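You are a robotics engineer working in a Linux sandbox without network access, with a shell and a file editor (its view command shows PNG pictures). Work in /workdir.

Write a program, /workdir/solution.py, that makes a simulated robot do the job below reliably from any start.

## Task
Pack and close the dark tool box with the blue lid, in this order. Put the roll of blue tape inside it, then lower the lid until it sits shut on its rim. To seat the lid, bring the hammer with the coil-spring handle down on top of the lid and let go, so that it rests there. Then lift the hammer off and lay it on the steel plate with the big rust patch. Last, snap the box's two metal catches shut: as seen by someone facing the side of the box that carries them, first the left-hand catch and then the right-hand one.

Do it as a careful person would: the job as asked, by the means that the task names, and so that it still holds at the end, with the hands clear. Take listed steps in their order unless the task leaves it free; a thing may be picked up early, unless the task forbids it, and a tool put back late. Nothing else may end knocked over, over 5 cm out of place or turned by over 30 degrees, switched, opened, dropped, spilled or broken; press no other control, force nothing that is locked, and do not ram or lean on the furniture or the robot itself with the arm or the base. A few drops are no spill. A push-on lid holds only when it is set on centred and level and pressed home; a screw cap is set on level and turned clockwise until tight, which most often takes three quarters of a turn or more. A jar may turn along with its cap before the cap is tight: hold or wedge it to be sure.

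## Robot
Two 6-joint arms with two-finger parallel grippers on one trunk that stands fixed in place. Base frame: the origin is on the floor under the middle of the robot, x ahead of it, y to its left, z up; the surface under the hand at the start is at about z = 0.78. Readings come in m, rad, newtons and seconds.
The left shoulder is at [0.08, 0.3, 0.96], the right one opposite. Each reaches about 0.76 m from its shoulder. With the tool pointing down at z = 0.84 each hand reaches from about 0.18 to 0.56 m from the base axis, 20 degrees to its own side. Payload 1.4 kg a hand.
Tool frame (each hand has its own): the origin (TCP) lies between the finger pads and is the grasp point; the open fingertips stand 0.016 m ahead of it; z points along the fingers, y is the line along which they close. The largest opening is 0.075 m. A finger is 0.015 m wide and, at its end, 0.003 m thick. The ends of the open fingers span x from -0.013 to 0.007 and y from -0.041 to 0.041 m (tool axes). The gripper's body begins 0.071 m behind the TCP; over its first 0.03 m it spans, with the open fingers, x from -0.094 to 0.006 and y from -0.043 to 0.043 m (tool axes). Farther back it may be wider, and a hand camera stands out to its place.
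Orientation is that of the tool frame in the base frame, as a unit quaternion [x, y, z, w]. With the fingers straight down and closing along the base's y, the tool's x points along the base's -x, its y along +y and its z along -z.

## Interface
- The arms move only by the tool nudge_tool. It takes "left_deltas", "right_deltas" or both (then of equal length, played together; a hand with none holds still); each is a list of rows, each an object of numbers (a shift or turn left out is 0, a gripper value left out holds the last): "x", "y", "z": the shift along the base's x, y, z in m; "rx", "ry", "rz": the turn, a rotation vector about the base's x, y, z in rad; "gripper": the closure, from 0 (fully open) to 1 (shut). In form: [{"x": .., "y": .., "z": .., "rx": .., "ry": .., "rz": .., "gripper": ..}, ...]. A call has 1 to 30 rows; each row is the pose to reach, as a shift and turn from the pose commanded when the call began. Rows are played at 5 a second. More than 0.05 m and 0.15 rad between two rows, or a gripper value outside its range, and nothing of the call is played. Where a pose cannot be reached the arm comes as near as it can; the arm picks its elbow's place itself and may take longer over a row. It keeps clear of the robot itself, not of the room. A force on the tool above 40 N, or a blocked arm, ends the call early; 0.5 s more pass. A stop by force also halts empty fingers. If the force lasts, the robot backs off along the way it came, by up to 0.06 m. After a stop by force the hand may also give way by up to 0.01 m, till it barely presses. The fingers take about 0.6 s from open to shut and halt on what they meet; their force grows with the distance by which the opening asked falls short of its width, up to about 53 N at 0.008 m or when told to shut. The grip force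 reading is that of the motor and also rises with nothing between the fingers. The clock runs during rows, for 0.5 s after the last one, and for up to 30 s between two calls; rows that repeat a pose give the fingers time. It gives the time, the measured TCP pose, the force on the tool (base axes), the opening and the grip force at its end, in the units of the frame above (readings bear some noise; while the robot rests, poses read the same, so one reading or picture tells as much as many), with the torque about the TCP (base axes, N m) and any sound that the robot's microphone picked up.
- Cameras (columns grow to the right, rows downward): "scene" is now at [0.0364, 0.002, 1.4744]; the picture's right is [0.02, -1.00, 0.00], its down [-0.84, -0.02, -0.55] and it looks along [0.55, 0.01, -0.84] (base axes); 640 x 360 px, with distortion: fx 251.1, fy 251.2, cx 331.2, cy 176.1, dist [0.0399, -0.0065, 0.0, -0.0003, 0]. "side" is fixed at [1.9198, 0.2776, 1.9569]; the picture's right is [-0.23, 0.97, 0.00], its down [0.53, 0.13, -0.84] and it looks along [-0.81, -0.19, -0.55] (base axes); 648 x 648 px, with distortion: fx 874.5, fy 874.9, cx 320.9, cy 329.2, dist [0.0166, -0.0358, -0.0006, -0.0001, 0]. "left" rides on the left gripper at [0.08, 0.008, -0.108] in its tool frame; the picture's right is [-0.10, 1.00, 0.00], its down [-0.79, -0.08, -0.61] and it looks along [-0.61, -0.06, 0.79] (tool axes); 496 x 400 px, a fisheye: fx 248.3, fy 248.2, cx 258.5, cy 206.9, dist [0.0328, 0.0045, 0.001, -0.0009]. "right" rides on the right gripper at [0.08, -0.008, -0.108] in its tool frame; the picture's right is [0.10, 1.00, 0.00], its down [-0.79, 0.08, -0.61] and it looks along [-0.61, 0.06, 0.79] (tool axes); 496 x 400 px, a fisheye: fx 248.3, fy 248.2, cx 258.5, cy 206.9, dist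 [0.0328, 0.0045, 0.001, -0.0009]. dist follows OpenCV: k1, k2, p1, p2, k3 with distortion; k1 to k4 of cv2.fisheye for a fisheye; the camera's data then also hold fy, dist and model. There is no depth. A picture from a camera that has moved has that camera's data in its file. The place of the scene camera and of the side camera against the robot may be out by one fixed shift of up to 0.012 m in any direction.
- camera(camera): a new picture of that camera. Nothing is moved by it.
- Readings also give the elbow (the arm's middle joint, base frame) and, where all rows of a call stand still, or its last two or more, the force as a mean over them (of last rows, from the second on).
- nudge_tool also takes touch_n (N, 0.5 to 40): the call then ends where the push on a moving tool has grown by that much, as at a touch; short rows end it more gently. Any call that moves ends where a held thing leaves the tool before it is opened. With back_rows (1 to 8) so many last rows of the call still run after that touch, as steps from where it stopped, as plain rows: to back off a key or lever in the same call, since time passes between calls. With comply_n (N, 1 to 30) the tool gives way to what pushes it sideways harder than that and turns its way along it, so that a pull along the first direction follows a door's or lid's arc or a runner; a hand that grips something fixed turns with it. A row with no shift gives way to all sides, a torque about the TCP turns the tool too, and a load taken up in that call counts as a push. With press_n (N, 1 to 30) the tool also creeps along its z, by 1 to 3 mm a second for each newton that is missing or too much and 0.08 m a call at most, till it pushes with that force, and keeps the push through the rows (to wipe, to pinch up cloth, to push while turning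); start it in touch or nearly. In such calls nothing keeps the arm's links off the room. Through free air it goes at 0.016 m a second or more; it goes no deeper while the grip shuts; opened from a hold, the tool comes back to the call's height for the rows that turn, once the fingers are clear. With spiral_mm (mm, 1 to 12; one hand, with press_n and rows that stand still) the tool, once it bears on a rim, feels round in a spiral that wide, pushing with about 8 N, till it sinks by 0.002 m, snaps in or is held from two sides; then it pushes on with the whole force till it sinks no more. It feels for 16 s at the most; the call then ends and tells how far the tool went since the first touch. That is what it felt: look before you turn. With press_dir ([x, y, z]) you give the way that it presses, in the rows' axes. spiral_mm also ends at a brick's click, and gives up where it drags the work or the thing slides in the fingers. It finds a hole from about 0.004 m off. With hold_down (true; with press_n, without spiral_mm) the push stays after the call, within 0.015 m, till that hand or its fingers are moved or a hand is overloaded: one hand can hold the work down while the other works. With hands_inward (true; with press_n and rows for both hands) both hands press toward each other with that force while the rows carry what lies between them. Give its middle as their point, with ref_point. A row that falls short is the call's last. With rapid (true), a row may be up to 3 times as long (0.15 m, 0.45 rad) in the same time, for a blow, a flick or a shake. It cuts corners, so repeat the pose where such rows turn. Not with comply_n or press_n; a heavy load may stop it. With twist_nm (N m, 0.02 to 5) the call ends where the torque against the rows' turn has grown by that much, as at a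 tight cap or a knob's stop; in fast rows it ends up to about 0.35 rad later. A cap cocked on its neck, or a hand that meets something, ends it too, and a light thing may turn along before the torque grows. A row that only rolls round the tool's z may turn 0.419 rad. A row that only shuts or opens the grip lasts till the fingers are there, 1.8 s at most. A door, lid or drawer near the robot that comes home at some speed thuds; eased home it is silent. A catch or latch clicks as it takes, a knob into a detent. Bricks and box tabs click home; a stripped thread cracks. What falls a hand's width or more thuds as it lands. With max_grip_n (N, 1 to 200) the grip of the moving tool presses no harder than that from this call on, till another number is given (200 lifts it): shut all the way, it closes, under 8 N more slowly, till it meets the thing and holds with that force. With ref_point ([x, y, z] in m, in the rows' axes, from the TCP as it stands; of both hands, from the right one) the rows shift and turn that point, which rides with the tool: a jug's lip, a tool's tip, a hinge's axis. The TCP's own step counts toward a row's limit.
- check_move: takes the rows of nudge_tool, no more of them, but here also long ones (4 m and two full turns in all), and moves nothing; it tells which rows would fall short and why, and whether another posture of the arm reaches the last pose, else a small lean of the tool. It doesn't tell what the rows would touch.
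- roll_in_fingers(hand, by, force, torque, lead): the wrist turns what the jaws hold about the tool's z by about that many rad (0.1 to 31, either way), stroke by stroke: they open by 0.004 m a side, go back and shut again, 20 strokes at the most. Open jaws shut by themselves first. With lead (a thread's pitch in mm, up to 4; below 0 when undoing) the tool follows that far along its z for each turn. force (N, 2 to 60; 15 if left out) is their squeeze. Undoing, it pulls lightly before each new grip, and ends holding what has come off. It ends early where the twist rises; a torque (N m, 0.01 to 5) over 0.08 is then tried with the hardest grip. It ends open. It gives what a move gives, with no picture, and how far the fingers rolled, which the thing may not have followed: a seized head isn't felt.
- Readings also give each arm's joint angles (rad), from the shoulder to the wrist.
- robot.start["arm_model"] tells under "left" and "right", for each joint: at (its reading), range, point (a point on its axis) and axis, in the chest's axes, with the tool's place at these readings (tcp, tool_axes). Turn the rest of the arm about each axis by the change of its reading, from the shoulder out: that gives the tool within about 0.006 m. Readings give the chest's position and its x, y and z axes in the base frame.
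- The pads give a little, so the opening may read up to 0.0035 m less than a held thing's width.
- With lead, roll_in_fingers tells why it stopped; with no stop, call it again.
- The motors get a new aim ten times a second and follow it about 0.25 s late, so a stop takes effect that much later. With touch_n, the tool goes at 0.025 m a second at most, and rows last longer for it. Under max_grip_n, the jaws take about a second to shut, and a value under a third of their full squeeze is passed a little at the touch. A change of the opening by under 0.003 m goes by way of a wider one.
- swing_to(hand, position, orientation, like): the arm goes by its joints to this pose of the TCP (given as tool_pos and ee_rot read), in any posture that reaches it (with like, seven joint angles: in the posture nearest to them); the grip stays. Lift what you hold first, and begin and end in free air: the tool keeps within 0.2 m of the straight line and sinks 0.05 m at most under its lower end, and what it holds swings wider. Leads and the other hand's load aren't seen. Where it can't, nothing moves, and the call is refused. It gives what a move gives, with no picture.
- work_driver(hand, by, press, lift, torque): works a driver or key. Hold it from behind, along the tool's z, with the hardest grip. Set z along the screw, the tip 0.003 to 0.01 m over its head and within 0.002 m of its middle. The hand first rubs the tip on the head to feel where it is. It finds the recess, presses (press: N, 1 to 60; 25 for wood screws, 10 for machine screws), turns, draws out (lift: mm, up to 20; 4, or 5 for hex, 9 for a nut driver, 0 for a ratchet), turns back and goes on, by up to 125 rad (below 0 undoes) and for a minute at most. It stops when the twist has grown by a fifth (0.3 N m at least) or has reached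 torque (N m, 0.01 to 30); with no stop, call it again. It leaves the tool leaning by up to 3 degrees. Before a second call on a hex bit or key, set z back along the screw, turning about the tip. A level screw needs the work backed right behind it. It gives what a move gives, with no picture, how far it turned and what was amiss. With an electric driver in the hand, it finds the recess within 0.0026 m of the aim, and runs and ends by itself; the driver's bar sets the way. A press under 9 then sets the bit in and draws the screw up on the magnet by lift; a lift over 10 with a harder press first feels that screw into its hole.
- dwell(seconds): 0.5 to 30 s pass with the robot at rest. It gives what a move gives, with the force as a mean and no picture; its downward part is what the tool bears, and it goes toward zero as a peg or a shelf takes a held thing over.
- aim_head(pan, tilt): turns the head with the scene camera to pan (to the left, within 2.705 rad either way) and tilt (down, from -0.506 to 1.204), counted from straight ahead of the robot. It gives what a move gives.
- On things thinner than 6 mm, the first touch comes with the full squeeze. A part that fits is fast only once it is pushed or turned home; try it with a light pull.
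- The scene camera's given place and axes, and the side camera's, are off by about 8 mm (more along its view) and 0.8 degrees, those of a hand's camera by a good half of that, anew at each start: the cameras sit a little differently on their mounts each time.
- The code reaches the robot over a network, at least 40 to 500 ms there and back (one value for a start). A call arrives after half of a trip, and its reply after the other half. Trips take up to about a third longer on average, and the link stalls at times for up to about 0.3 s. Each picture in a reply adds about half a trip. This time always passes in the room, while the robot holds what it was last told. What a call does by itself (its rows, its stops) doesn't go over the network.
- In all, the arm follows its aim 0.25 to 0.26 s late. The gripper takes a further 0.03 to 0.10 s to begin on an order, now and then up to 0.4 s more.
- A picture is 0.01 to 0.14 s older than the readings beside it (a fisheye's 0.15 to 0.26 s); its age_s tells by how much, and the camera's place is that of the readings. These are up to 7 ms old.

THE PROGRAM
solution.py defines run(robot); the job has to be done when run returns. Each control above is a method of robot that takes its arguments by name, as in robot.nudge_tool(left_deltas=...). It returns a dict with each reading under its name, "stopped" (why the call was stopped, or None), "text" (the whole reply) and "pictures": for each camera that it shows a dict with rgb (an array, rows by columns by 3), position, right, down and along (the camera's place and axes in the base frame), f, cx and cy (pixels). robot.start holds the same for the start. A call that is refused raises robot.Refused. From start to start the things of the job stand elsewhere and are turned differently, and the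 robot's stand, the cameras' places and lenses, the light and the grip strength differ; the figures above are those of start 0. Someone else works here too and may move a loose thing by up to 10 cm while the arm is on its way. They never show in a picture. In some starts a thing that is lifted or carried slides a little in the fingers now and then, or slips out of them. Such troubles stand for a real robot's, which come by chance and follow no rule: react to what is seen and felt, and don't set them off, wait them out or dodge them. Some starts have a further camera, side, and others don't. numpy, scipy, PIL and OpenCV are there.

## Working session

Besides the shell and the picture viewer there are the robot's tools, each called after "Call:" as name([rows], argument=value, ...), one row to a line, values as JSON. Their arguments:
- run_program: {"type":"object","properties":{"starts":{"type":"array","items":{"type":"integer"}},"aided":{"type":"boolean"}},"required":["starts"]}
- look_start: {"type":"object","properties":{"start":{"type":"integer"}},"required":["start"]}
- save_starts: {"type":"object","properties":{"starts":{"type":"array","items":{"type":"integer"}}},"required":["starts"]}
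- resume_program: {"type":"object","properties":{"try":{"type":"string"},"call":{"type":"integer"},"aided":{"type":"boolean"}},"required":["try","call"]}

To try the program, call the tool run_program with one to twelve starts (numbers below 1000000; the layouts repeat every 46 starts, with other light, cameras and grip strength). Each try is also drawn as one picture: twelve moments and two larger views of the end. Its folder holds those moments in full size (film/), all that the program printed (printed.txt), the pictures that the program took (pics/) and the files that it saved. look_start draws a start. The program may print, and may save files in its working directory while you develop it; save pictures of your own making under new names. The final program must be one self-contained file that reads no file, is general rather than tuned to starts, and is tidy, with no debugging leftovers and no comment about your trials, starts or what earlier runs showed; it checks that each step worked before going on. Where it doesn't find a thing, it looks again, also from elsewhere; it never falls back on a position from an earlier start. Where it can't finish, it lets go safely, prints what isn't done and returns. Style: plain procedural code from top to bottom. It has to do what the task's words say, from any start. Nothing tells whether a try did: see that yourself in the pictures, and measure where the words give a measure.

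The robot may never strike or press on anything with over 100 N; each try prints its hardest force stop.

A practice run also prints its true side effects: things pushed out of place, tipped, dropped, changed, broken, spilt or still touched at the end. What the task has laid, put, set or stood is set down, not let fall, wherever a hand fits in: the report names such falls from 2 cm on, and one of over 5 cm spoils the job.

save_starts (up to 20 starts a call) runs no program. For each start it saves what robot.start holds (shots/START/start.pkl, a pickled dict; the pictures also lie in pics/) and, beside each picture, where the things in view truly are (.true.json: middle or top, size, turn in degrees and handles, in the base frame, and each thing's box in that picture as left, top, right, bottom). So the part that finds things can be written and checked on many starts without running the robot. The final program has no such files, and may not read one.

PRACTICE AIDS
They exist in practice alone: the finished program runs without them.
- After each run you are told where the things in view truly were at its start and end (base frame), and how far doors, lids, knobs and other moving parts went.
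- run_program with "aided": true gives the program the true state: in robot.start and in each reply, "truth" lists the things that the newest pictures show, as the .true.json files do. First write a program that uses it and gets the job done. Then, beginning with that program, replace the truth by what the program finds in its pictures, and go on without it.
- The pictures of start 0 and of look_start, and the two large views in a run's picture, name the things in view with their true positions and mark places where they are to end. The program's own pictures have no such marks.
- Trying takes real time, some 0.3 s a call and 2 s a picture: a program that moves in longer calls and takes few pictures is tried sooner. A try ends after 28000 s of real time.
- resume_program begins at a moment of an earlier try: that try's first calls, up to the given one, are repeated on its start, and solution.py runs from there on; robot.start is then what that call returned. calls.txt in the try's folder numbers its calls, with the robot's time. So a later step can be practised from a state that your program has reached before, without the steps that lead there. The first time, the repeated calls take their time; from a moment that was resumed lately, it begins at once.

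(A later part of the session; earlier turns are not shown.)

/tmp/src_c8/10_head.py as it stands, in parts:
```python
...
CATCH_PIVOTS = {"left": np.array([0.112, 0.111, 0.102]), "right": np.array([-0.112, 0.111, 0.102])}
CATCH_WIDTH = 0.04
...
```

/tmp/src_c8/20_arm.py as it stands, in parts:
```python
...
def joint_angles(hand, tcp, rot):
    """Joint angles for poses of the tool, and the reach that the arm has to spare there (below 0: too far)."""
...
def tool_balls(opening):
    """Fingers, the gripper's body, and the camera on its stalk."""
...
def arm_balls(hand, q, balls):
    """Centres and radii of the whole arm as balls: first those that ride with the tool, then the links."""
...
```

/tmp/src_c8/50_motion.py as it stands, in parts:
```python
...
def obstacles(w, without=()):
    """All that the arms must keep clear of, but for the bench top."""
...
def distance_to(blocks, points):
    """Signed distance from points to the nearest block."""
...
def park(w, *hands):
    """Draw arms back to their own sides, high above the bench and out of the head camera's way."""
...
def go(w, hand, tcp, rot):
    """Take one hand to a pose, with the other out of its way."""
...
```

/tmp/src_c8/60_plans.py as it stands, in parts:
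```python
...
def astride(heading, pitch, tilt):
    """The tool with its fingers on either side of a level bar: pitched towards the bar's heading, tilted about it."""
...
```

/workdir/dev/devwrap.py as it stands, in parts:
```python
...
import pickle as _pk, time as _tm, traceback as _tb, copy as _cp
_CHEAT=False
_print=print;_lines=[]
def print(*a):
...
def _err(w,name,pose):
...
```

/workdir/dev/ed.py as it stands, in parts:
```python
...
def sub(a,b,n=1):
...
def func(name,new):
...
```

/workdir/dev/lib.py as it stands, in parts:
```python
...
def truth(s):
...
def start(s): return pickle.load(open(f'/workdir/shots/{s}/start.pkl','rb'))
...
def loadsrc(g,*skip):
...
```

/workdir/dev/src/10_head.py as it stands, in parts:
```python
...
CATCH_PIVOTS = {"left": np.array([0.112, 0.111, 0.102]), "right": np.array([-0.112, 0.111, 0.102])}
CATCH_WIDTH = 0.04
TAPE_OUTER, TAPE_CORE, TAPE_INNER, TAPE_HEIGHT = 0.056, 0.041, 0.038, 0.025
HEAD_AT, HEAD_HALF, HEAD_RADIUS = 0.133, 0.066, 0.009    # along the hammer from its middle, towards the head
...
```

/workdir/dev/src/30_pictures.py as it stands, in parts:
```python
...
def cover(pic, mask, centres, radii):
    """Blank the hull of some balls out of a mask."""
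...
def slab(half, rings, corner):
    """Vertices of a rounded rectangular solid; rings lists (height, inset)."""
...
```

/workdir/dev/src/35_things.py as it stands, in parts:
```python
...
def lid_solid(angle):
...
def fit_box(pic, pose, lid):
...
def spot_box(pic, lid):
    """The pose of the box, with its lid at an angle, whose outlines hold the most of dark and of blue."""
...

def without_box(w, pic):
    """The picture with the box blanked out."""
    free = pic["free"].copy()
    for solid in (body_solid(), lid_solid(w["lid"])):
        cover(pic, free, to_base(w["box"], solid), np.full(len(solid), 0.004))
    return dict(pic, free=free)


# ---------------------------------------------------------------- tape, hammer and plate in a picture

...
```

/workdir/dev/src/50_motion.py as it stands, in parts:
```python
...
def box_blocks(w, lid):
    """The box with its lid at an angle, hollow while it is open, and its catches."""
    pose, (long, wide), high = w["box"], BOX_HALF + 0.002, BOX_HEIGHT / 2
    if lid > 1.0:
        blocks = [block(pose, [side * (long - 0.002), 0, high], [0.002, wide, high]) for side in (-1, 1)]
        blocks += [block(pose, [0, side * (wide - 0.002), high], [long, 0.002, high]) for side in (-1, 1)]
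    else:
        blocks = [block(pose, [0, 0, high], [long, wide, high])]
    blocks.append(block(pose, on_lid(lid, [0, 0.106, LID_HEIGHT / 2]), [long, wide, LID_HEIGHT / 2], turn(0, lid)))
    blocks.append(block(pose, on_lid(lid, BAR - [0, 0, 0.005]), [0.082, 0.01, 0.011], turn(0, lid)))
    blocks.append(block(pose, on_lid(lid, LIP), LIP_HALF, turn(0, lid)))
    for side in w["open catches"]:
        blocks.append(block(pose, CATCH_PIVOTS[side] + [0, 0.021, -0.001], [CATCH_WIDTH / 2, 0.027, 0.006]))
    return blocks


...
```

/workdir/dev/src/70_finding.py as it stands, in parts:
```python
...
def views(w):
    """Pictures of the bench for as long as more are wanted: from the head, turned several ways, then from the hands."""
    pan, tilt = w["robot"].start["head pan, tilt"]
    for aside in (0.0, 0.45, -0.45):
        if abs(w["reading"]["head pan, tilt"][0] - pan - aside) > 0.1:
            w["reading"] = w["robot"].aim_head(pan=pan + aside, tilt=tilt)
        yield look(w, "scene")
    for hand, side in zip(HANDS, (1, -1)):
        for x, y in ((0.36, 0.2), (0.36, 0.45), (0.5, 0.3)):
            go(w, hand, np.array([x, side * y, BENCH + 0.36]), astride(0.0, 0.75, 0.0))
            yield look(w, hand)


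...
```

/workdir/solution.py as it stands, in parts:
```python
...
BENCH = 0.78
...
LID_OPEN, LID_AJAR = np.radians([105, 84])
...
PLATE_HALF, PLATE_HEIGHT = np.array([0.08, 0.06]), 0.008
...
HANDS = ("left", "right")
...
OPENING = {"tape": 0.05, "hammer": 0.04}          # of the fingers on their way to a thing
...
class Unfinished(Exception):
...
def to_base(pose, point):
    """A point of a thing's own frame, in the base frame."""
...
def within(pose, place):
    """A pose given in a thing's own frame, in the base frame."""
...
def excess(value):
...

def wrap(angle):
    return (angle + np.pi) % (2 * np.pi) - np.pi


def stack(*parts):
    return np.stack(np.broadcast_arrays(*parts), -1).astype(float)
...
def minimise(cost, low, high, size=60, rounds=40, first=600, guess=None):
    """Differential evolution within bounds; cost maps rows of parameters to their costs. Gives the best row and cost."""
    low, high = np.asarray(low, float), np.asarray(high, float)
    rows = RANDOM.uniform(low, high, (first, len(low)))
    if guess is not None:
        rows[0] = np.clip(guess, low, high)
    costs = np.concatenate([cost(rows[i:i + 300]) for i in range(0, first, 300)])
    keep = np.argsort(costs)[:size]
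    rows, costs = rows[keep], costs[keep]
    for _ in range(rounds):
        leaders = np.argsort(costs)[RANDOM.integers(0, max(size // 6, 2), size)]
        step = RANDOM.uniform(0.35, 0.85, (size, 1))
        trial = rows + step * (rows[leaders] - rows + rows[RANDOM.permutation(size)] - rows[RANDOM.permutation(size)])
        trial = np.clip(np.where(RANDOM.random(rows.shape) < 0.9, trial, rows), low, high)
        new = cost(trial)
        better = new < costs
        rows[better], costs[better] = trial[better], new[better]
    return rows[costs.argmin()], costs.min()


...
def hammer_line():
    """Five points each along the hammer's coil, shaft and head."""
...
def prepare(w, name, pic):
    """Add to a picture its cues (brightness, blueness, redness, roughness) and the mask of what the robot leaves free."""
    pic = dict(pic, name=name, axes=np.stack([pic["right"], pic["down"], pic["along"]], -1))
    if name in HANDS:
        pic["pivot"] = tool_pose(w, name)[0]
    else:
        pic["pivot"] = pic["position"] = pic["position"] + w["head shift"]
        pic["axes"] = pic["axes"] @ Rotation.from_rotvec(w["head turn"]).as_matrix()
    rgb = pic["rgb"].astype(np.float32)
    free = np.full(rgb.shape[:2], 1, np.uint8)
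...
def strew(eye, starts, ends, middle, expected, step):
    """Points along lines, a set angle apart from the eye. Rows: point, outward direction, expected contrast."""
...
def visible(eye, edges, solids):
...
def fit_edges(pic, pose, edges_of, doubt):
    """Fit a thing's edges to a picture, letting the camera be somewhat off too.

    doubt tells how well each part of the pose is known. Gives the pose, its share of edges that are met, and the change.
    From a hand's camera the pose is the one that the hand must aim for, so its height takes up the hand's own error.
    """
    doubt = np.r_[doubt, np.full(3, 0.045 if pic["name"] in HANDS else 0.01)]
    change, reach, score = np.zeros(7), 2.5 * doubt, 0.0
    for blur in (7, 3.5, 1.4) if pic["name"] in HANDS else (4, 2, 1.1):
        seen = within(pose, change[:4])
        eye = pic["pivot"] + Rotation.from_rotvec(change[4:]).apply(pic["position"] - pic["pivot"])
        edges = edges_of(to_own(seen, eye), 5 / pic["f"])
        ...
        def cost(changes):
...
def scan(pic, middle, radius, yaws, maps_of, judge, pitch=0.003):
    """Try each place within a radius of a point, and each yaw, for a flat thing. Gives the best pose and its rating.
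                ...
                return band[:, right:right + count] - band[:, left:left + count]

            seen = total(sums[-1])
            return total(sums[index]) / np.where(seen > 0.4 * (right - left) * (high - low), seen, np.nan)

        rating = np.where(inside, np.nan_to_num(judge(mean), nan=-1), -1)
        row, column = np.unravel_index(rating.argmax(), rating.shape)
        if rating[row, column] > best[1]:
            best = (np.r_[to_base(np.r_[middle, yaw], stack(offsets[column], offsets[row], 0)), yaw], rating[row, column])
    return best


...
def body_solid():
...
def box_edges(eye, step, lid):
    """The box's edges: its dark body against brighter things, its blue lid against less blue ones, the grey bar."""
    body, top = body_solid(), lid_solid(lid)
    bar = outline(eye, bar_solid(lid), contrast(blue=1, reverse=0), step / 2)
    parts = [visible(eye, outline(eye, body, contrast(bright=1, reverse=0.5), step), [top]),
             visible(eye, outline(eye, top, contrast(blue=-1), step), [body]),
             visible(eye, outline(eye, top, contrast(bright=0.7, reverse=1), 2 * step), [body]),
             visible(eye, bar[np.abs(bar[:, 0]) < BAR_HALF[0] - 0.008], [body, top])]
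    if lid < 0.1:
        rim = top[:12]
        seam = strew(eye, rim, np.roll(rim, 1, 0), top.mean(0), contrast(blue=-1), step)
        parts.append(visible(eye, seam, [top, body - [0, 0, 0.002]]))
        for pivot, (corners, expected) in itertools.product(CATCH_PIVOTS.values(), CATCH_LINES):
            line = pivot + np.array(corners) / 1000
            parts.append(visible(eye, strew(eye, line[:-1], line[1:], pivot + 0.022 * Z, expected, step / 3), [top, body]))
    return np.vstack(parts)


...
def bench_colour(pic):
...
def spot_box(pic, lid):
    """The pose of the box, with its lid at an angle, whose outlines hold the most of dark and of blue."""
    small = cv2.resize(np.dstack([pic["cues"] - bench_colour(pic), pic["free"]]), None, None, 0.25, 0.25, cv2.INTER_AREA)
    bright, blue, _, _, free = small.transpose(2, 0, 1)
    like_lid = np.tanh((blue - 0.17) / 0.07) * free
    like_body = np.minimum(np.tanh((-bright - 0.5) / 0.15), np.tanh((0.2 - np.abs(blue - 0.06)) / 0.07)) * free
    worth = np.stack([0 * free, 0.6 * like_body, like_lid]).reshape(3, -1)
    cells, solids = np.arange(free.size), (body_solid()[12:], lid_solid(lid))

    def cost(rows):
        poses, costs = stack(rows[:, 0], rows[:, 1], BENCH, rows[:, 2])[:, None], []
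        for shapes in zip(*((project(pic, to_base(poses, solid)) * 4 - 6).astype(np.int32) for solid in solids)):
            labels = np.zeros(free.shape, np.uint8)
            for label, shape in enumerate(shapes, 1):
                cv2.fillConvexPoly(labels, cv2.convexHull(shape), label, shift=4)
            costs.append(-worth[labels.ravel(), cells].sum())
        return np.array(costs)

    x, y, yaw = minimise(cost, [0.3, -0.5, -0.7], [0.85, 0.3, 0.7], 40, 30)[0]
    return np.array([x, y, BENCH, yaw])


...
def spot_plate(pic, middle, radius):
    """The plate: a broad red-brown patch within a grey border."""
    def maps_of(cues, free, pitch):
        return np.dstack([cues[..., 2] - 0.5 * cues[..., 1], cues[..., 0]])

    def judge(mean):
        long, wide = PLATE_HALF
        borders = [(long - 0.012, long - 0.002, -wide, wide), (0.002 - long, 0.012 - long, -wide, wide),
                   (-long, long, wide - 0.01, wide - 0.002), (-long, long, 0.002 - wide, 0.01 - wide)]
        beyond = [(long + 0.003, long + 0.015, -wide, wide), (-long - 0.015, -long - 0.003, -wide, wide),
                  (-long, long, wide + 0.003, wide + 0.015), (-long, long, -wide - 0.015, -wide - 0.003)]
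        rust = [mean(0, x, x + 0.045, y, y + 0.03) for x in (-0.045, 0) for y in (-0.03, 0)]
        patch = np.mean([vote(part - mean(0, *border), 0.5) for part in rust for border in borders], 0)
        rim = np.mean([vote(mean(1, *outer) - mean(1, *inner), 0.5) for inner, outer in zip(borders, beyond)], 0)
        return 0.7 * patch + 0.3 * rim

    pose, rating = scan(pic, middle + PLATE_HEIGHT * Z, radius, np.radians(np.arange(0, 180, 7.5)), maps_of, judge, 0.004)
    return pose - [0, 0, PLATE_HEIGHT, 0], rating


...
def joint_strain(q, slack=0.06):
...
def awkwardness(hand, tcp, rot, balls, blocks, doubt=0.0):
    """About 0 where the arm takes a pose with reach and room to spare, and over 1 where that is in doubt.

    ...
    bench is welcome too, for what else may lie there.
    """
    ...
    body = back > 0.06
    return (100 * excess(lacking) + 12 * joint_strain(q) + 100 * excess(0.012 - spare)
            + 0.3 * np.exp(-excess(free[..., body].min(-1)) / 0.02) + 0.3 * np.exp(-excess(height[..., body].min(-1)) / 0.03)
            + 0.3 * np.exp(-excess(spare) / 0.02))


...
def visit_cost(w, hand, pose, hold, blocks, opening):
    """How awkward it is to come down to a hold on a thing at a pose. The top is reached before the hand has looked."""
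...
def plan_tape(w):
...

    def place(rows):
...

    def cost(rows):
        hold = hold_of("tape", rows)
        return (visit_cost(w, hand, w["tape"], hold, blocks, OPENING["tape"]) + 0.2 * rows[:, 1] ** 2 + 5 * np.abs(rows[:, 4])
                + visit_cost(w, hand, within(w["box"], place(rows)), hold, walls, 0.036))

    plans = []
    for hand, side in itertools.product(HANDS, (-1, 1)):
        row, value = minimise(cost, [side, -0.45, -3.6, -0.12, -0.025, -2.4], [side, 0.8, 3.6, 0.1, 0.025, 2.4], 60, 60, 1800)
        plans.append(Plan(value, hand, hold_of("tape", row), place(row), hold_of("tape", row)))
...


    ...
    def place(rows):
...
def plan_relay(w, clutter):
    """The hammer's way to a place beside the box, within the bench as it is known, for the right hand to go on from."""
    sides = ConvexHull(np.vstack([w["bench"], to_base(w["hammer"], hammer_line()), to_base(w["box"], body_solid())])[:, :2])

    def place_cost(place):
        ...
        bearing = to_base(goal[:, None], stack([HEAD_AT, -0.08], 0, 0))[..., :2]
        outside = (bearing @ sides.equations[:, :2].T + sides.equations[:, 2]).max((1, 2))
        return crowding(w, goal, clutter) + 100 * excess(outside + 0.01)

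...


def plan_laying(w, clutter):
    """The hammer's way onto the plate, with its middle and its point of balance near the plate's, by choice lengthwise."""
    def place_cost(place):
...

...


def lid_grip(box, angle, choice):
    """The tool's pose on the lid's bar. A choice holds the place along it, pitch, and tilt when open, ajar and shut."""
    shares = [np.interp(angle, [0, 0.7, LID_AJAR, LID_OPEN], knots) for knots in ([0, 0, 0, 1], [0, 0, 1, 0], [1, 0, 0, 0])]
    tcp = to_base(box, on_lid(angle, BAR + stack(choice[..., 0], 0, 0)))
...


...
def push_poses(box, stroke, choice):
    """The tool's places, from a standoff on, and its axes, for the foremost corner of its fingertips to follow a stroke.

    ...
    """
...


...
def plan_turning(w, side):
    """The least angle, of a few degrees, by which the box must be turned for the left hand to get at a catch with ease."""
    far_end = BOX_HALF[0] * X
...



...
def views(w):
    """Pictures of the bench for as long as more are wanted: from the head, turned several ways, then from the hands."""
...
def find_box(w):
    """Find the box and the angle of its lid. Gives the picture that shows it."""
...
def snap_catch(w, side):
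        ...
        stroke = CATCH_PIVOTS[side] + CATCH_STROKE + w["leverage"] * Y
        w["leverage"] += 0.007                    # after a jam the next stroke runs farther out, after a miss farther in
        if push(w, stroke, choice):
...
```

```bash
cd /workdir; sed -i "s/if 'centre' not in t or .*: continue/if t['name'] not in ('masking tape','chipping hammer','rusty base plate','tool box'): continue/" dev/t_moves.py; python dev/t_moves.py | cut -c1-150 | tail -25
cat > /tmp/e.py <<'E'
exec(open('/workdir/dev/ed.py').read())
sub('Differential evolution within bounds; cost maps rows of parameters to their costs. Gives the best row and cost.','Differential evolution within bounds; cost rates rows of parameters. Gives the best row and its cost.')
sub('Add to a picture its cues (brightness, blueness, redness, roughness) and the mask of what the robot leaves free.','Add to a picture its cues (brightness, blueness, redness, roughness) and a mask of what the robot leaves free.')
sub('doubt tells how well each part of the pose is known. Gives the pose, its share of edges that are met, and the change.','doubt tells how well each part of the pose is known. Gives the pose, the share of edges met, and the change.')
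sub('''            best = (np.r_[to_base(np.r_[middle, yaw], stack(offsets[column], offsets[row], 0)), yaw], rating[row, column])''',
'''            best = (within(np.r_[middle, yaw], stack(offsets[column], offsets[row], 0, 0)), rating[row, column])''')
sub('''            line = pivot + np.array(corners) / 1000
            parts.append(visible(eye, strew(eye, line[:-1], line[1:], pivot + 0.022 * Z, expected, step / 3), [top, body]))''',
'''            line = pivot + np.array(corners) / 1000
            fitting = strew(eye, line[:-1], line[1:], pivot + 0.022 * Z, expected, step / 3)
            parts.append(visible(eye, fitting, [top, body]))''')
sub('''    small = cv2.resize(np.dstack([pic["cues"] - bench_colour(pic), pic["free"]]), None, None, 0.25, 0.25, cv2.INTER_AREA)
    bright, blue, _, _, free = small.transpose(2, 0, 1)''','''    layers = np.dstack([pic["cues"] - bench_colour(pic), pic["free"]])
    bright, blue, _, _, free = cv2.resize(layers, None, None, 0.25, 0.25, cv2.INTER_AREA).transpose(2, 0, 1)''')
sub('''    pose, rating = scan(pic, middle + PLATE_HEIGHT * Z, radius, np.radians(np.arange(0, 180, 7.5)), maps_of, judge, 0.004)''',
'''    yaws = np.radians(np.arange(0, 180, 7.5))
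    pose, rating = scan(pic, middle + PLATE_HEIGHT * Z, radius, yaws, maps_of, judge, 0.004)''')
sub('''    return (100 * excess(lacking) + 12 * joint_strain(q) + 100 * excess(0.012 - spare)
            + 0.3 * np.exp(-excess(free[..., body].min(-1)) / 0.02) + 0.3 * np.exp(-excess(height[..., body].min(-1)) / 0.03)
            + 0.3 * np.exp(-excess(spare) / 0.02))''','''    margins = stack(free[..., body].min(-1) / 0.02, height[..., body].min(-1) / 0.03, spare / 0.02)
    return (100 * excess(lacking) + 12 * joint_strain(q) + 100 * excess(0.012 - spare)
            + 0.3 * np.exp(-excess(margins)).sum(-1))''')
sub('''        return (visit_cost(w, hand, w["tape"], hold, blocks, OPENING["tape"]) + 0.2 * rows[:, 1] ** 2 + 5 * np.abs(rows[:, 4])
                + visit_cost(w, hand, within(w["box"], place(rows)), hold, walls, 0.036))''',
'''        return (visit_cost(w, hand, w["tape"], hold, blocks, OPENING["tape"])
                + visit_cost(w, hand, within(w["box"], place(rows)), hold, walls, 0.036)
                + 0.2 * rows[:, 1] ** 2 + 5 * np.abs(rows[:, 4]))''')
sub('''        row, value = minimise(cost, [side, -0.45, -3.6, -0.12, -0.025, -2.4], [side, 0.8, 3.6, 0.1, 0.025, 2.4], 60, 60, 1800)''',
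'''        low, high = [side, -0.45, -3.6, -0.12, -0.025, -2.4], [side, 0.8, 3.6, 0.1, 0.025, 2.4]
        row, value = minimise(cost, low, high, 60, 60, 1800)''')
sub('''    sides = ConvexHull(np.vstack([w["bench"], to_base(w["hammer"], hammer_line()), to_base(w["box"], body_solid())])[:, :2])
''','''    known = np.vstack([w["bench"], to_base(w["hammer"], hammer_line()), to_base(w["box"], body_solid())])
    sides = ConvexHull(known[:, :2]).equations
''')
sub('sides.equations[:, :2].T + sides.equations[:, 2]','sides[:, :2].T + sides[:, 2]')
sub("The hammer's way onto the plate, with its middle and its point of balance near the plate's, by choice lengthwise.","The hammer's way onto the plate, with its point of balance near the middle, and by choice lengthwise.")
sub('''    shares = [np.interp(angle, [0, 0.7, LID_AJAR, LID_OPEN], knots) for knots in ([0, 0, 0, 1], [0, 0, 1, 0], [1, 0, 0, 0])]''',
'''    stations = [0, 0.7, LID_AJAR, LID_OPEN]
    shares = [np.interp(angle, stations, knots) for knots in ([0, 0, 0, 1], [0, 0, 1, 0], [1, 0, 0, 0])]''')
sub("The tool's places, from a standoff on, and its axes, for the foremost corner of its fingertips to follow a stroke.","The tool's places, from a standoff on, and its axes, for the corner of its fingertips to follow a stroke.")
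sub("The least angle, of a few degrees, by which the box must be turned for the left hand to get at a catch with ease.","The least angle, of a few degrees, by which the box must be turned for the left hand to get well at a catch.")
sub('''        w["leverage"] += 0.007                    # after a jam the next stroke runs farther out, after a miss farther in''','''        w["leverage"] += 0.007                    # the next stroke runs farther out after a jam, and in after a miss''')
sub('''def wrap(angle):
    return (angle + np.pi) % (2 * np.pi) - np.pi


''','')
E
python /tmp/e.py
W='def wrap(angle): return (angle + np.pi) % (2 * np.pi) - np.pi'
grep -q "def wrap" dev/lib.py || echo "$W" >> dev/lib.py
grep -q "def wrap" dev/devwrap.py || sed -i "s/^_CHEAT=False/_CHEAT=False\n$W/" dev/devwrap.py
dev/build.sh; cat dev/build.sh; awk 'length>120{print FNR": "length": "$0}' solution.py; python - <<'E'
import re
s=open('/workdir/solution.py').read()
for m in re.finditer(r'\n\n\n\n+',s): print('blank run at line',s[:m.start()].count('\n'))
for m in re.finditer(r'[^\n]\n\n?(def |# ------)',s): print('tight at line',s[:m.start()].count('\n'),repr(s[m.start()-30:m.end()+30]))
E
```

```text
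007_start20 ['chipping hammer #42-43 29mm']
010_start6 ['masking tape #123-124 22mm', 'tool box #123-124 22mm']
011_start19 ['tool box #27-28 279mm']
011_start29 ['tool box #25-26 164mm', 'tool box #26-27 22mm']
012_start75 ['masking tape #175-176 35mm', 'tool box #175-176 36mm', 'masking tape #178-179 23mm', 'tool box #178-179 24mm']
012_start89 ['masking tape #89-90 87mm', 'tool box #89-90 76mm']
014_start15 ['masking tape #12-13 86mm']
014_start18 ['masking tape #12-13 92mm']
015_start31 ['masking tape #13-14 90mm']
016_start41 ['masking tape #12-13 86mm']
#!/bin/bash
# build.sh [extra files...]
cd /workdir; cat dev/src/*.py "$@" > solution.py; python3 -m py_compile solution.py
blank run at line 1133
tight at line 69 '---------------------- geometry\n\ndef turn(axis, angle):\n    """Rota'
tight at line 147 '---------------------- the arms\n\ndef arm_frames(hand, q):\n    """Pl'
tight at line 249 '---------------------- pictures\n\ndef project(pic, points):\n    """P'
tight at line 559 ', hammer and plate in a picture\n\ndef tape_edges(eye, step):\n    """'
tight at line 675 '+ 0.04, -1)\n\n    return clutter\n\n# ------------------------------------'
tight at line 677 '----------------- keeping clear\n\ndef block(pose, middle, half, rot='
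tight at line 794 '------------------------ moving\n\ndef nudge(w, hand, rows, **options'
tight at line 877 '----- choosing grips and places\n\ndef astride(heading, pitch, tilt):'
tight at line 1137 '---------------- finding things\n\ndef views(w):\n    """Pictures of t'
tight at line 1237 '------------ taking and putting\n\ndef check_held(w):\n    hand, name,'
tight at line 1309 '----------------------- the job\n\ndef pack_tape(w):\n    """Put the r'
```

```bash
cd /workdir; python - <<'E'
p='/workdir/dev/src/60_plans.py';s=open(p).read();open(p,'w').write(s.rstrip('\n')+'\n')
p='/workdir/dev/src/35_things.py';s=open(p).read();open(p,'w').write(s.rstrip('\n')+'\n')
p='/workdir/dev/src/50_motion.py';s=open(p).read();open(p,'w').write('\n\n'+s.lstrip('\n'))
E
cat > dev/x_views.py <<'E'

def pack_tape(w):
    find_box(w)
    for k,pic in enumerate(views(w)):
        out=[]
        for name,spot in (('tape',spot_tape),('hammer',spot_hammer),('plate',spot_plate)):
            pose,r=spot(without_box(w,pic),np.array([0.52,0,BENCH]),0.7);out.append('%s %.2f %s'%(name,r,_err(w,name,pose)))
        pose,r,_=fit_box(pic,spot_box(pic,w['lid']),w['lid']);out.append('box %.2f %s'%(r,_err(w,'box',pose)))
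        _print(k,pic['name'],'|'.join(out))
    park(w,*HANDS)
def shut_lid(w): pass
def seat_lid(w): pass
def lay_hammer(w): pass
def snap_catch(w,side): pass
E
dev/build.sh dev/devwrap.py dev/x_views.py; python - <<'E'
import re
s=open('/workdir/solution.py').read().split('---- DEV')[0]
for m in re.finditer(r'\n\n\n\n+',s): print('blank run at line',s[:m.start()].count('\n'))
E
grep -n "^# ---" solution.py
```

```text
70:# ---------------------------------------------------------------- geometry
148:# ---------------------------------------------------------------- the arms
250:# ---------------------------------------------------------------- pictures
480:# ---------------------------------------------------------------- the box in a picture
560:# ---------------------------------------------------------------- tape, hammer and plate in a picture
679:# ---------------------------------------------------------------- keeping clear
796:# ---------------------------------------------------------------- moving
879:# ---------------------------------------------------------------- choosing grips and places
1138:# ---------------------------------------------------------------- finding things
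1238:# ---------------------------------------------------------------- taking and putting
1310:# ---------------------------------------------------------------- the job
1510:# ---------------------------------------------------------------- DEV
```

Call:
run_program(starts=[42,44,45], aided=true)

```text
start 42: the program ran to its end; ended at 121 s after 27 calls; force stops 0; side effects: none; picture: runs/017_start42/film.png
truly, at the start (base frame, m): masking tape middle [0.312, 0.1, 0.792], turned 90.0 degrees; tool box middle [0.519, -0.07, 0.841], turned 180.0 degrees; tool box lid middle [0.519, -0.245, 0.998], turned to 105.0 degrees (shut 0.0, open 105.0); chipping hammer middle [0.471, 0.211, 0.794], turned 84.0 degrees; rusty base plate middle [0.447, -0.34, 0.784], turned -31.0 degrees; left tool box catch middle [0.631, 0.06, 0.879], turned to 90.0 degrees (shut 0.0, open 90.0); right tool box catch middle [0.407, 0.06, 0.879], turned to 90.0 degrees (shut 0.0, open 90.0); fine grinding disc middle [0.548, 0.47, 0.789], turned 120.0 degrees; tube offcut middle [0.56, -0.57, 0.792], turned 110.0 degrees; small bolt middle [0.424, 0.55, 0.784], turned 90.0 degrees; small bolt middle [0.464, 0.55, 0.784], turned 90.0 degrees; tube offcut middle [0.645, -0.55, 0.792], turned -170.0 degrees; tube offcut middle [0.6, -0.635, 0.792], turned 150.0 degrees; fibre sanding disc middle [0.568, 0.631, 0.782], turned 120.0 degrees; wire brush middle [0.7, 0.5, 0.8], turned 90.0 degrees; fibre sanding disc middle [0.559, 0.641, 0.784], turned 160.0 degrees
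truly, at the end (base frame, m): masking tape middle [0.312, 0.1, 0.792], turned 90.0 degrees; tool box middle [0.519, -0.07, 0.841], turned 180.0 degrees; tool box lid middle [0.519, -0.245, 0.998], turned to 105.0 degrees (shut 0.0, open 105.0); chipping hammer middle [0.471, 0.211, 0.794], turned 84.0 degrees; rusty base plate middle [0.447, -0.34, 0.784], turned -31.0 degrees; left tool box catch middle [0.631, 0.06, 0.879], turned to 90.0 degrees (shut 0.0, open 90.0); right tool box catch middle [0.407, 0.06, 0.879], turned to 90.0 degrees (shut 0.0, open 90.0); small bolt middle [0.424, 0.55, 0.784], turned 90.0 degrees; small bolt middle [0.464, 0.55, 0.784], turned 90.0 degrees; vice jaw middle [0.248, -0.81, 0.85], slid to -0.0 (shut 0.0, open 0.08); vice screw bar middle [0.173, -0.81, 0.826], turned to -0.0 degrees (shut 0.0, open 200.0); fine grinding disc middle [0.548, 0.47, 0.789], turned 120.0 degrees; tube offcut middle [0.56, -0.57, 0.792], turned 110.0 degrees; fibre sanding disc middle [0.559, 0.641, 0.784], turned 160.0 degrees; fibre sanding disc middle [0.568, 0.631, 0.782], turned 120.0 degrees
truly, parts that move: tool box lid turns from 0 (shut) to 105 (open) degrees: 105 at the start, 105 to 105 on the way, 105 at the end; left tool box catch turns from 0 (shut) to 90 (open) degrees: 90 at the start, 90 to 90 on the way, 90 at the end; right tool box catch turns from 0 (shut) to 90 (open) degrees: 90 at the start, 90 to 90 on the way, 90 at the end; vice jaw slides from 0 (shut) to 80 (open) mm: -0 at the start, -0 to -0 on the way, -0 at the end; vice screw bar turns from 0 (shut) to 200 (open) degrees: -0 at the start, -0 to -0 on the way, -0 at the end; socket switch turns from -10 (shut) to 10 (open) degrees: 10 at the start, 10 to 10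 on the way, 10 at the end
0 scene tape 0.96 [ -3 -14   0   0]|hammer 0.95 [ 3 -6  0  4]|plate 0.49 [273 917   0 -52]|box 0.93 [  4 -10   0   0]
1 scene tape 0.96 [ -3 -11   0   0]|hammer 0.99 [ 2 -8  0  0]|plate 0.48 [280 926   0 -52]|box 0.92 [  5 -10   0   1]
2 scene tape 0.96 [ -6 -14   0   0]|hammer 0.91 [-3 -6  0  4]|plate 0.56 [-18 -25   0 -14]|box 0.92 [ 2 -8  0  0]
3 left tape 0.26 [618 124   0   0]|hammer 1.00 [28 11  0 -4]|plate 0.57 [384 943   0 -67]|box 0.97 [  1 -10   2  -6]
4 left tape 0.34 [693 115   0   0]|hammer 0.75 [-12  24   0  -4]|plate 0.63 [331 937   0 -67]|box 0.92 [-49   1   1   4]
5 left tape 0.28 [582 136   0   0]|hammer 0.66 [ 359 -679    0   28]|plate 0.51 [341 984   0 -67]|box 0.96 [-19  -8  -1  -2]
6 right tape 0.25 [639 202   0   0]|hammer 0.54 [ 29  47   0 164]|plate 0.45 [421 811   0 -89]|box 0.86 [11  6  5  1]
7 right tape 0.22 [ 189 -470    0    0]|hammer 0.60 [ -36 -496    0 -156]|plate 0.76 [ 48 -11   0  -7]|box 0.76 [26 -2 14  3]
8 right tape 0.18 [579 169   0   0]|hammer 0.59 [622  84   0 108]|plate 0.37 [399 792   0 -52]|box 0.62 [91 24  1  0]

start 44: the program ran to its end; ended at 119 s after 27 calls; force stops 0; side effects: none; picture: runs/017_start44/film.png
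truly, at the start (base frame, m): masking tape middle [0.342, 0.1, 0.792], turned 90.0 degrees; tool box middle [0.549, -0.07, 0.841], turned 180.0 degrees; tool box lid middle [0.549, -0.245, 0.998], turned to 105.0 degrees (shut 0.0, open 105.0); chipping hammer middle [0.577, 0.201, 0.794], turned -137.0 degrees; rusty base plate middle [0.518, -0.288, 0.784], turned 33.0 degrees; left tool box catch middle [0.661, 0.06, 0.879], turned to 90.0 degrees (shut 0.0, open 90.0); right tool box catch middle [0.437, 0.06, 0.879], turned to 90.0 degrees (shut 0.0, open 90.0); small bolt middle [0.474, 0.55, 0.784], turned 90.0 degrees; fine grinding disc middle [0.598, 0.47, 0.789], turned 120.0 degrees; small bolt middle [0.514, 0.55, 0.784], turned 90.0 degrees; tube offcut middle [0.61, -0.57, 0.792], turned 110.0 degrees; tube offcut middle [0.695, -0.55, 0.792], turned -170.0 degrees; socket switch middle [0.374, 0.695, 0.834], turned to 10.0 degrees (shut -10.0, open 10.0); fibre sanding disc middle [0.618, 0.631, 0.782], turned 120.0 degrees; fibre sanding disc middle [0.609, 0.641, 0.784], turned 160.0 degrees; vice jaw middle [0.298, -0.81, 0.85], slid to -0.0 (shut 0.0, open 0.08)
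truly, at the end (base frame, m): masking tape middle [0.342, 0.1, 0.792], turned 90.0 degrees; tool box middle [0.549, -0.07, 0.841], turned 180.0 degrees; tool box lid middle [0.549, -0.245, 0.998], turned to 105.0 degrees (shut 0.0, open 105.0); chipping hammer middle [0.577, 0.201, 0.794], turned -137.0 degrees; rusty base plate middle [0.518, -0.288, 0.784], turned 33.0 degrees; left tool box catch middle [0.661, 0.06, 0.879], turned to 90.0 degrees (shut 0.0, open 90.0); right tool box catch middle [0.437, 0.06, 0.879], turned to 90.0 degrees (shut 0.0, open 90.0); socket switch middle [0.374, 0.695, 0.834], turned to 10.0 degrees (shut -10.0, open 10.0); small bolt middle [0.474, 0.55, 0.784], turned 90.0 degrees; vice jaw middle [0.298, -0.81, 0.85], slid to -0.0 (shut 0.0, open 0.08); vice screw bar middle [0.223, -0.81, 0.826], turned to -0.0 degrees (shut 0.0, open 200.0); small bolt middle [0.514, 0.55, 0.784], turned 90.0 degrees; fine grinding disc middle [0.598, 0.47, 0.789], turned 120.0 degrees
truly, parts that move: tool box lid turns from 0 (shut) to 105 (open) degrees: 105 at the start, 105 to 105 on the way, 105 at the end; left tool box catch turns from 0 (shut) to 90 (open) degrees: 90 at the start, 90 to 90 on the way, 90 at the end; right tool box catch turns from 0 (shut) to 90 (open) degrees: 90 at the start, 90 to 90 on the way, 90 at the end; socket switch turns from -10 (shut) to 10 (open) degrees: 10 at the start, 10 to 10 on the way, 10 at the end; vice jaw slides from 0 (shut) to 80 (open) mm: -0 at the start, -0 to -0 on the way, -0 at the end; vice screw bar turns from 0 (shut) to 200 (open) degrees: -0 at the start, -0 to -0 on the way, -0 at the end
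0 scene tape 0.96 [-9 -2  0  0]|hammer 0.70 [-20  -1   0   1]|plate 0.52 [249 879   0  65]|box 0.94 [-1 -2  0  0]
1 scene tape 1.00 [-9  4  0  0]|hammer 0.73 [-155 -155    0  -43]|plate 0.50 [248 887   0  65]|box 0.93 [-1  5  0  0]
2 scene tape 0.96 [-12 -11   0   0]|hammer 0.75 [-26 -17   0  -3]|plate 0.47 [247 803   0  72]|box 0.94 [ -5 -10   0   0]
3 left tape 0.25 [594 118   0   0]|hammer 0.75 [-14 -13   0  -7]|plate 0.60 [300 870   0  57]|box 0.97 [-25 -15   1  -2]
4 left tape 0.31 [732 106   0   0]|hammer 0.99 [-33  18   0  -7]|plate 0.63 [291 877   0  50]|box 0.96 [-41   0   0  -2]
5 left tape 0.30 [753 112   0   0]|hammer 0.66 [ 274  323    0 -131]|plate 0.53 [289 885   0  65]|box 0.98 [-29  -7   0  -4]
6 right tape 0.24 [612 196   0   0]|hammer 0.83 [33 62  0  5]|plate 0.44 [345 734   0  27]|box 0.85 [14 10  2  2]
7 right tape 0.24 [ 210 -380    0    0]|hammer 0.53 [ -41 -395    0  -43]|plate 0.90 [15 -2  0  5]|box 0.80 [-13   6   8   3]
8 right tape 0.22 [759 286   0   0]|hammer 0.75 [ 160 -419    0  -43]|plate 0.42 [328 716   0  20]|box 0.57 [60 29 -2  2]

start 45: the program ran to its end; ended at 115 s after 27 calls; force stops 0; side effects: none; picture: runs/017_start45/film.png
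truly, at the start (base frame, m): masking tape middle [0.313, 0.232, 0.792], turned 90.0 degrees; tool box middle [0.52, 0.063, 0.841], turned 180.0 degrees; tool box lid middle [0.52, -0.112, 0.998], turned to 105.0 degrees (shut 0.0, open 105.0); chipping hammer middle [0.47, 0.359, 0.794], turned -180.0 degrees; rusty base plate middle [0.4, -0.358, 0.784], turned 173.0 degrees; left tool box catch middle [0.632, 0.193, 0.879], turned to 90.0 degrees (shut 0.0, open 90.0); right tool box catch middle [0.408, 0.193, 0.879], turned to 90.0 degrees (shut 0.0, open 90.0); fine grinding disc middle [0.498, 0.52, 0.789], turned 120.0 degrees; tube offcut middle [0.51, -0.52, 0.792], turned 110.0 degrees; tube offcut middle [0.595, -0.5, 0.792], turned -170.0 degrees; small bolt middle [0.414, 0.6, 0.784], turned 90.0 degrees; small bolt middle [0.374, 0.6, 0.784], turned 90.0 degrees; tube offcut middle [0.55, -0.585, 0.792], turned 150.0 degrees; wire brush middle [0.65, 0.55, 0.8], turned 90.0 degrees; fibre sanding disc middle [0.518, 0.681, 0.782], turned 120.0 degrees; fibre sanding disc middle [0.509, 0.691, 0.784], turned 160.0 degrees
truly, at the end (base frame, m): masking tape middle [0.313, 0.232, 0.792], turned 90.0 degrees; tool box middle [0.52, 0.063, 0.841], turned 180.0 degrees; tool box lid middle [0.52, -0.112, 0.998], turned to 105.0 degrees (shut 0.0, open 105.0); chipping hammer middle [0.47, 0.359, 0.794], turned -180.0 degrees; rusty base plate middle [0.4, -0.358, 0.784], turned 173.0 degrees; left tool box catch middle [0.632, 0.193, 0.879], turned to 90.0 degrees (shut 0.0, open 90.0); right tool box catch middle [0.408, 0.193, 0.879], turned to 90.0 degrees (shut 0.0, open 90.0); small bolt middle [0.374, 0.6, 0.784], turned 90.0 degrees; vice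 jaw middle [0.198, -0.76, 0.85], slid to -0.0 (shut 0.0, open 0.08); small bolt middle [0.414, 0.6, 0.784], turned 90.0 degrees; vice screw bar middle [0.123, -0.76, 0.826], turned to -0.0 degrees (shut 0.0, open 200.0); fine grinding disc middle [0.498, 0.52, 0.789], turned 120.0 degrees; tube offcut middle [0.51, -0.52, 0.792], turned 110.0 degrees; tube offcut middle [0.55, -0.585, 0.792], turned 150.0 degrees; fibre sanding disc middle [0.509, 0.691, 0.784], turned 160.0 degrees; fibre sanding disc middle [0.518, 0.681, 0.782], turned 120.0 degrees
truly, parts that move: tool box lid turns from 0 (shut) to 105 (open) degrees: 105 at the start, 105 to 105 on the way, 105 at the end; left tool box catch turns from 0 (shut) to 90 (open) degrees: 90 at the start, 90 to 90 on the way, 90 at the end; right tool box catch turns from 0 (shut) to 90 (open) degrees: 90 at the start, 90 to 90 on the way, 90 at the end; socket switch turns from -10 (shut) to 10 (open) degrees: 10 at the start, 10 to 10 on the way, 10 at the end; vice jaw slides from 0 (shut) to 80 (open) mm: -0 at the start, -0 to -0 on the way, -0 at the end; vice screw bar turns from 0 (shut) to 200 (open) degrees: -0 at the start, -0 to -0 on the way, -0 at the end; spindle lock button slides from 0 (shut) to 4 (open) mm: -0 at the start, -0 to -0 on the way, -0 at the end
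0 scene tape 0.96 [-1  4  0  0]|hammer 1.00 [-3  5  0  0]|plate 0.92 [-9  6  0 -1]|box 0.90 [ 2 -4  0 -1]
1 scene tape 0.96 [-1  4  0  0]|hammer 0.98 [-6  5  0  0]|plate 0.93 [-13   6   0  -1]|box 0.92 [ 1 -3  0 -1]
2 scene tape 0.92 [-1  7  0  0]|hammer 1.00 [-3  5  0  0]|plate 0.91 [-10   2   0  -1]|box 0.89 [ 2 -6  0 -1]
3 left tape 0.24 [491 -32   0   0]|hammer 0.58 [271 166   0  88]|plate 0.54 [ 306 1028    0  -83]|box 0.93 [ 5 -7  0 -1]
4 left tape 0.35 [635  61   0   0]|hammer 0.64 [ 143 -174    0  176]|plate 0.62 [ 294 1016    0  -83]|box 0.97 [-17  -6  -3   0]
5 left tape 0.30 [515  64   0   0]|hammer 0.68 [268 224   0 -88]|plate 0.46 [ 287 1026    0  -68]|box 0.94 [-1 -3  0 -1]
6 right tape 0.12 [680 283   0   0]|hammer 0.73 [ 367 -444    0 -180]|plate 0.32 [236 768   0  82]|box 0.61 [15 -2 -7  0]
7 right tape 0.10 [ 206 -773    0    0]|hammer 0.61 [ 500 -302    0   28]|plate 0.18 [ 198 -279    0  -76]|box 0.84 [-14  -6 -10  -1]
8 right tape 0.11 [ 428 -896    0    0]|hammer 0.72 [ 210 -424    0    0]|plate 0.17 [ 459 -135    0  -16]|box 0.88 [ 1 -4 -6 -1]
```

```bash
cd /workdir; sed -n 1,25p dev/t_p.py | cut -c1-200; cat > /tmp/t.py <<'E'
import sys; sys.path.insert(0,'/workdir/dev')
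from lib import *
loadsrc(globals())
np.set_printoptions(precision=2,suppress=True,linewidth=200)
boxes=[]
for s in range(46):
    try: T=truth(s);b=T['tool box'];boxes.append(np.array([*b['centre'][:2],BENCH,wrap(np.radians(b['yaw']+180))]))
    except Exception as e: pass
print(len(boxes))
for hand,side in zip(HANDS,(1,-1)):
  for x,y,hd in ((0.24,0.12,-0.0),(0.24,0.3,0),(0.24,0.48,0),(0.3,0.3,0),(0.4,0.45,0),(0.45,0.3,0)):
    row=[]
    for z,p in ((0.3,0.3),(0.3,0.45),(0.36,0.45),(0.36,0.6),(0.4,0.6)):
        tcp,rot=np.array([x,side*y,BENCH+z]),astride(hd,p,0.0)
        q,spare=joint_angles(hand,tcp,rot);c,r=arm_balls(hand,q,tool_balls(0.075))
        free=min((distance_to(obstacles({'box':b,'lid':LID_OPEN,'open catches':[],'tape':None,'hammer':None}),c)-r)[:31].min() for b in boxes)
        row.append('z%.2f p%.2f: st %.2f fr %3.0f'%(z,p,joint_strain(q),free*1000))
    print(hand,x,y,' | '.join(row))
E
python /tmp/t.py
```

```text
import sys,time; sys.path.insert(0,'/workdir/dev')
from lib import *
loadsrc(globals())
np.set_printoptions(precision=2,suppress=True,linewidth=200)
def world(s):
    T=truth(s);return {'box':tpose(T,'tool box'),'lid':LID_OPEN,'open catches':['left','right'],'tape':tpose(T,'masking tape'),'hammer':tpose(T,'chipping hammer'),'plate':tpose(T,'rusty base plate'),'
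if __name__=='__main__':
  for s in eval(sys.argv[1]):
    w,T=world(s);t=time.time();w['lid']=0;w['tape']=None;b=plan_seating(w);t1=time.time()
    w['hammer']=within(w['box'],b[3]);c=plan_laying(w,lambda p:0*p[...,0])
    print(s,'| seat %.2f'%b[0],b[2][0],b[2][1][:,2],b[3],'| lay %.2f'%c[0],c[2][0],c[2][1][:,2],'yaw own %.0f base %.0f'%(np.degrees(wrap(c[3][3])),np.degrees(wrap(c[3][3]+w['plate'][3]))),'%.0f %.0f'
46
left 0.24 0.12 z0.30 p0.30: st 0.05 fr 138 | z0.30 p0.45: st 0.00 fr 129 | z0.36 p0.45: st 0.22 fr 129 | z0.36 p0.60: st 0.12 fr 122 | z0.40 p0.60: st 0.32 fr 122
left 0.24 0.3 z0.30 p0.30: st 0.03 fr 193 | z0.30 p0.45: st 0.00 fr 194 | z0.36 p0.45: st 0.14 fr 249 | z0.36 p0.60: st 0.00 fr 251 | z0.40 p0.60: st 0.15 fr 267
left 0.24 0.48 z0.30 p0.30: st 0.05 fr 194 | z0.30 p0.45: st 0.00 fr 195 | z0.36 p0.45: st 0.22 fr 250 | z0.36 p0.60: st 0.12 fr 251 | z0.40 p0.60: st 0.32 fr 289
left 0.3 0.3 z0.30 p0.30: st 0.00 fr 187 | z0.30 p0.45: st 0.00 fr 188 | z0.36 p0.45: st 0.07 fr 242 | z0.36 p0.60: st 0.00 fr 243 | z0.40 p0.60: st 0.07 fr 280
left 0.4 0.45 z0.30 p0.30: st 0.08 fr 267 | z0.30 p0.45: st 0.00 fr 258 | z0.36 p0.45: st 0.23 fr 308 | z0.36 p0.60: st 0.00 fr 292 | z0.40 p0.60: st 0.35 fr 330
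left 0.45 0.3 z0.30 p0.30: st 0.10 fr 173 | z0.30 p0.45: st 0.00 fr 174 | z0.36 p0.45: st 0.29 fr 231 | z0.36 p0.60: st 0.00 fr 232 | z0.40 p0.60: st 0.28 fr 269
right 0.24 0.12 z0.30 p0.30: st 0.05 fr  41 | z0.30 p0.45: st 0.00 fr  41 | z0.36 p0.45: st 0.22 fr  56 | z0.36 p0.60: st 0.12 fr  56 | z0.40 p0.60: st 0.32 fr  81
right 0.24 0.3 z0.30 p0.30: st 0.03 fr  13 | z0.30 p0.45: st 0.00 fr  15 | z0.36 p0.45: st 0.14 fr  37 | z0.36 p0.60: st 0.00 fr  38 | z0.40 p0.60: st 0.15 fr  74
right 0.24 0.48 z0.30 p0.30: st 0.05 fr  20 | z0.30 p0.45: st 0.00 fr  25 | z0.36 p0.45: st 0.22 fr  40 | z0.36 p0.60: st 0.12 fr  40 | z0.40 p0.60: st 0.32 fr  71
right 0.3 0.3 z0.30 p0.30: st 0.00 fr -16 | z0.30 p0.45: st 0.00 fr -14 | z0.36 p0.45: st 0.07 fr  23 | z0.36 p0.60: st 0.00 fr  23 | z0.40 p0.60: st 0.07 fr  62
right 0.4 0.45 z0.30 p0.30: st 0.08 fr -22 | z0.30 p0.45: st 0.00 fr -22 | z0.36 p0.45: st 0.23 fr  27 | z0.36 p0.60: st 0.00 fr  28 | z0.40 p0.60: st 0.35 fr  66
right 0.45 0.3 z0.30 p0.30: st 0.10 fr -33 | z0.30 p0.45: st 0.00 fr -33 | z0.36 p0.45: st 0.29 fr  18 | z0.36 p0.60: st 0.00 fr  18 | z0.40 p0.60: st 0.28 fr  53
```

```bash
cd /workdir; ls runs/017_start44/pics | head -20; python - <<'E'
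import cv2,glob
f=sorted(glob.glob('/workdir/runs/017_start44/pics/*scene.png'))
im=cv2.imread(f[3]);cv2.imwrite('/workdir/dev/m0.png',cv2.resize(im[40:260,120:520],None,fx=3,fy=3,interpolation=cv2.INTER_CUBIC))
E
```

```text
000_left.json
000_left.png
000_right.json
000_right.png
000_scene.json
000_scene.png
000_side.json
000_side.png
001_scene.json
001_scene.png
005_scene.json
005_scene.png
007_left.json
007_left.png
010_scene.json
010_scene.png
011_scene.json
011_scene.png
014_scene.json
014_scene.png
```

View /workdir/dev/m0.png

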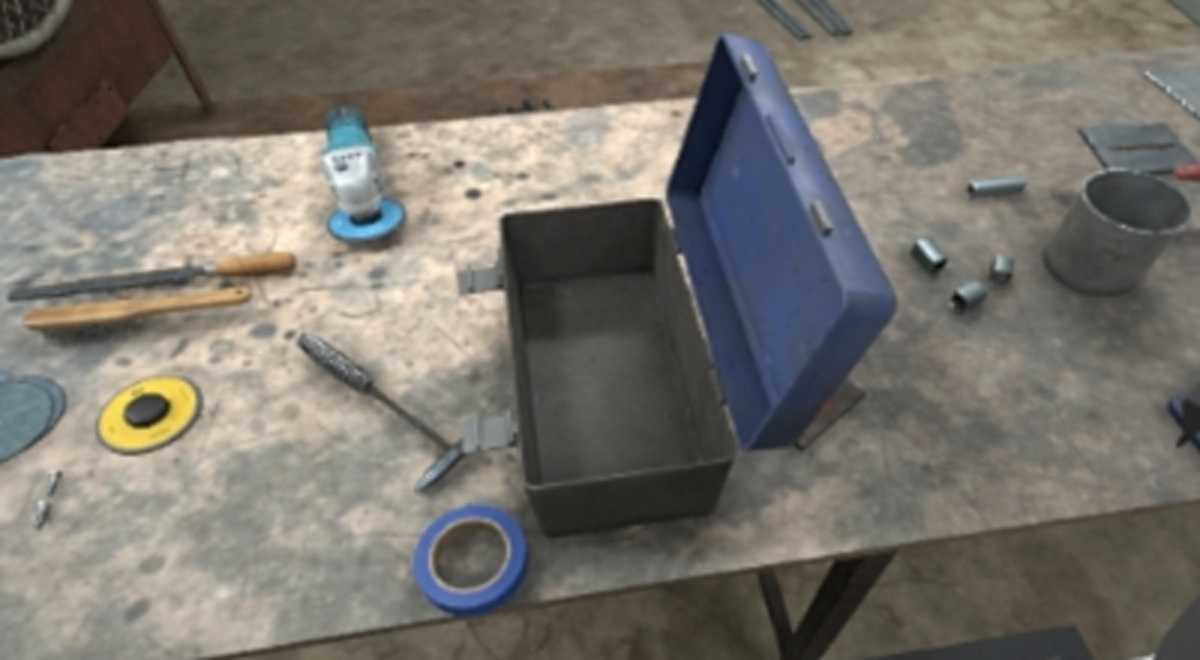

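```bash
cd /workdir; cat > /tmp/e.py <<'E'
exec(open('/workdir/dev/ed.py').read())
sub('''        for x, y in ((0.36, 0.2), (0.36, 0.45), (0.5, 0.3)):
            go(w, hand, np.array([x, side * y, BENCH + 0.36]), astride(0.0, 0.75, 0.0))''',
'''        for x, y, height, pitch in ((0.22, 0.15, 0.3, 0.45), (0.22, 0.45, 0.3, 0.45), (0.42, 0.3, 0.37, 0.75)):
            go(w, hand, np.array([x, side * y, BENCH + height]), astride(0.0, pitch, 0.0))''')
func('without_box','''
def without_box(w, pic):
    """The picture with the box and its open catches blanked out."""
    free = pic["free"].copy()
    flap = OPEN_CATCH + slab(OPEN_CATCH_HALF[:2], [(0.0, 0.0)], 0.002)
    for solid in (body_solid(), lid_solid(w["lid"]), *(CATCH_PIVOTS[side] + flap for side in w["open catches"])):
        cover(pic, free, to_base(w["box"], solid), np.full(len(solid), 0.004))
    return dict(pic, free=free)
''')
sub('CATCH_WIDTH = 0.04\n','OPEN_CATCH, OPEN_CATCH_HALF = np.array([0.0, 0.021, -0.001]), np.array([0.02, 0.027, 0.006])        # from its pivot\n')
sub('CATCH_PIVOTS[side] + [0, 0.021, -0.001], [CATCH_WIDTH / 2, 0.027, 0.006]))','CATCH_PIVOTS[side] + OPEN_CATCH, OPEN_CATCH_HALF))')
E
python /tmp/e.py; grep -n CATCH_WIDTH dev/src/*.py; dev/build.sh dev/devwrap.py
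```

```text
(no output)
```

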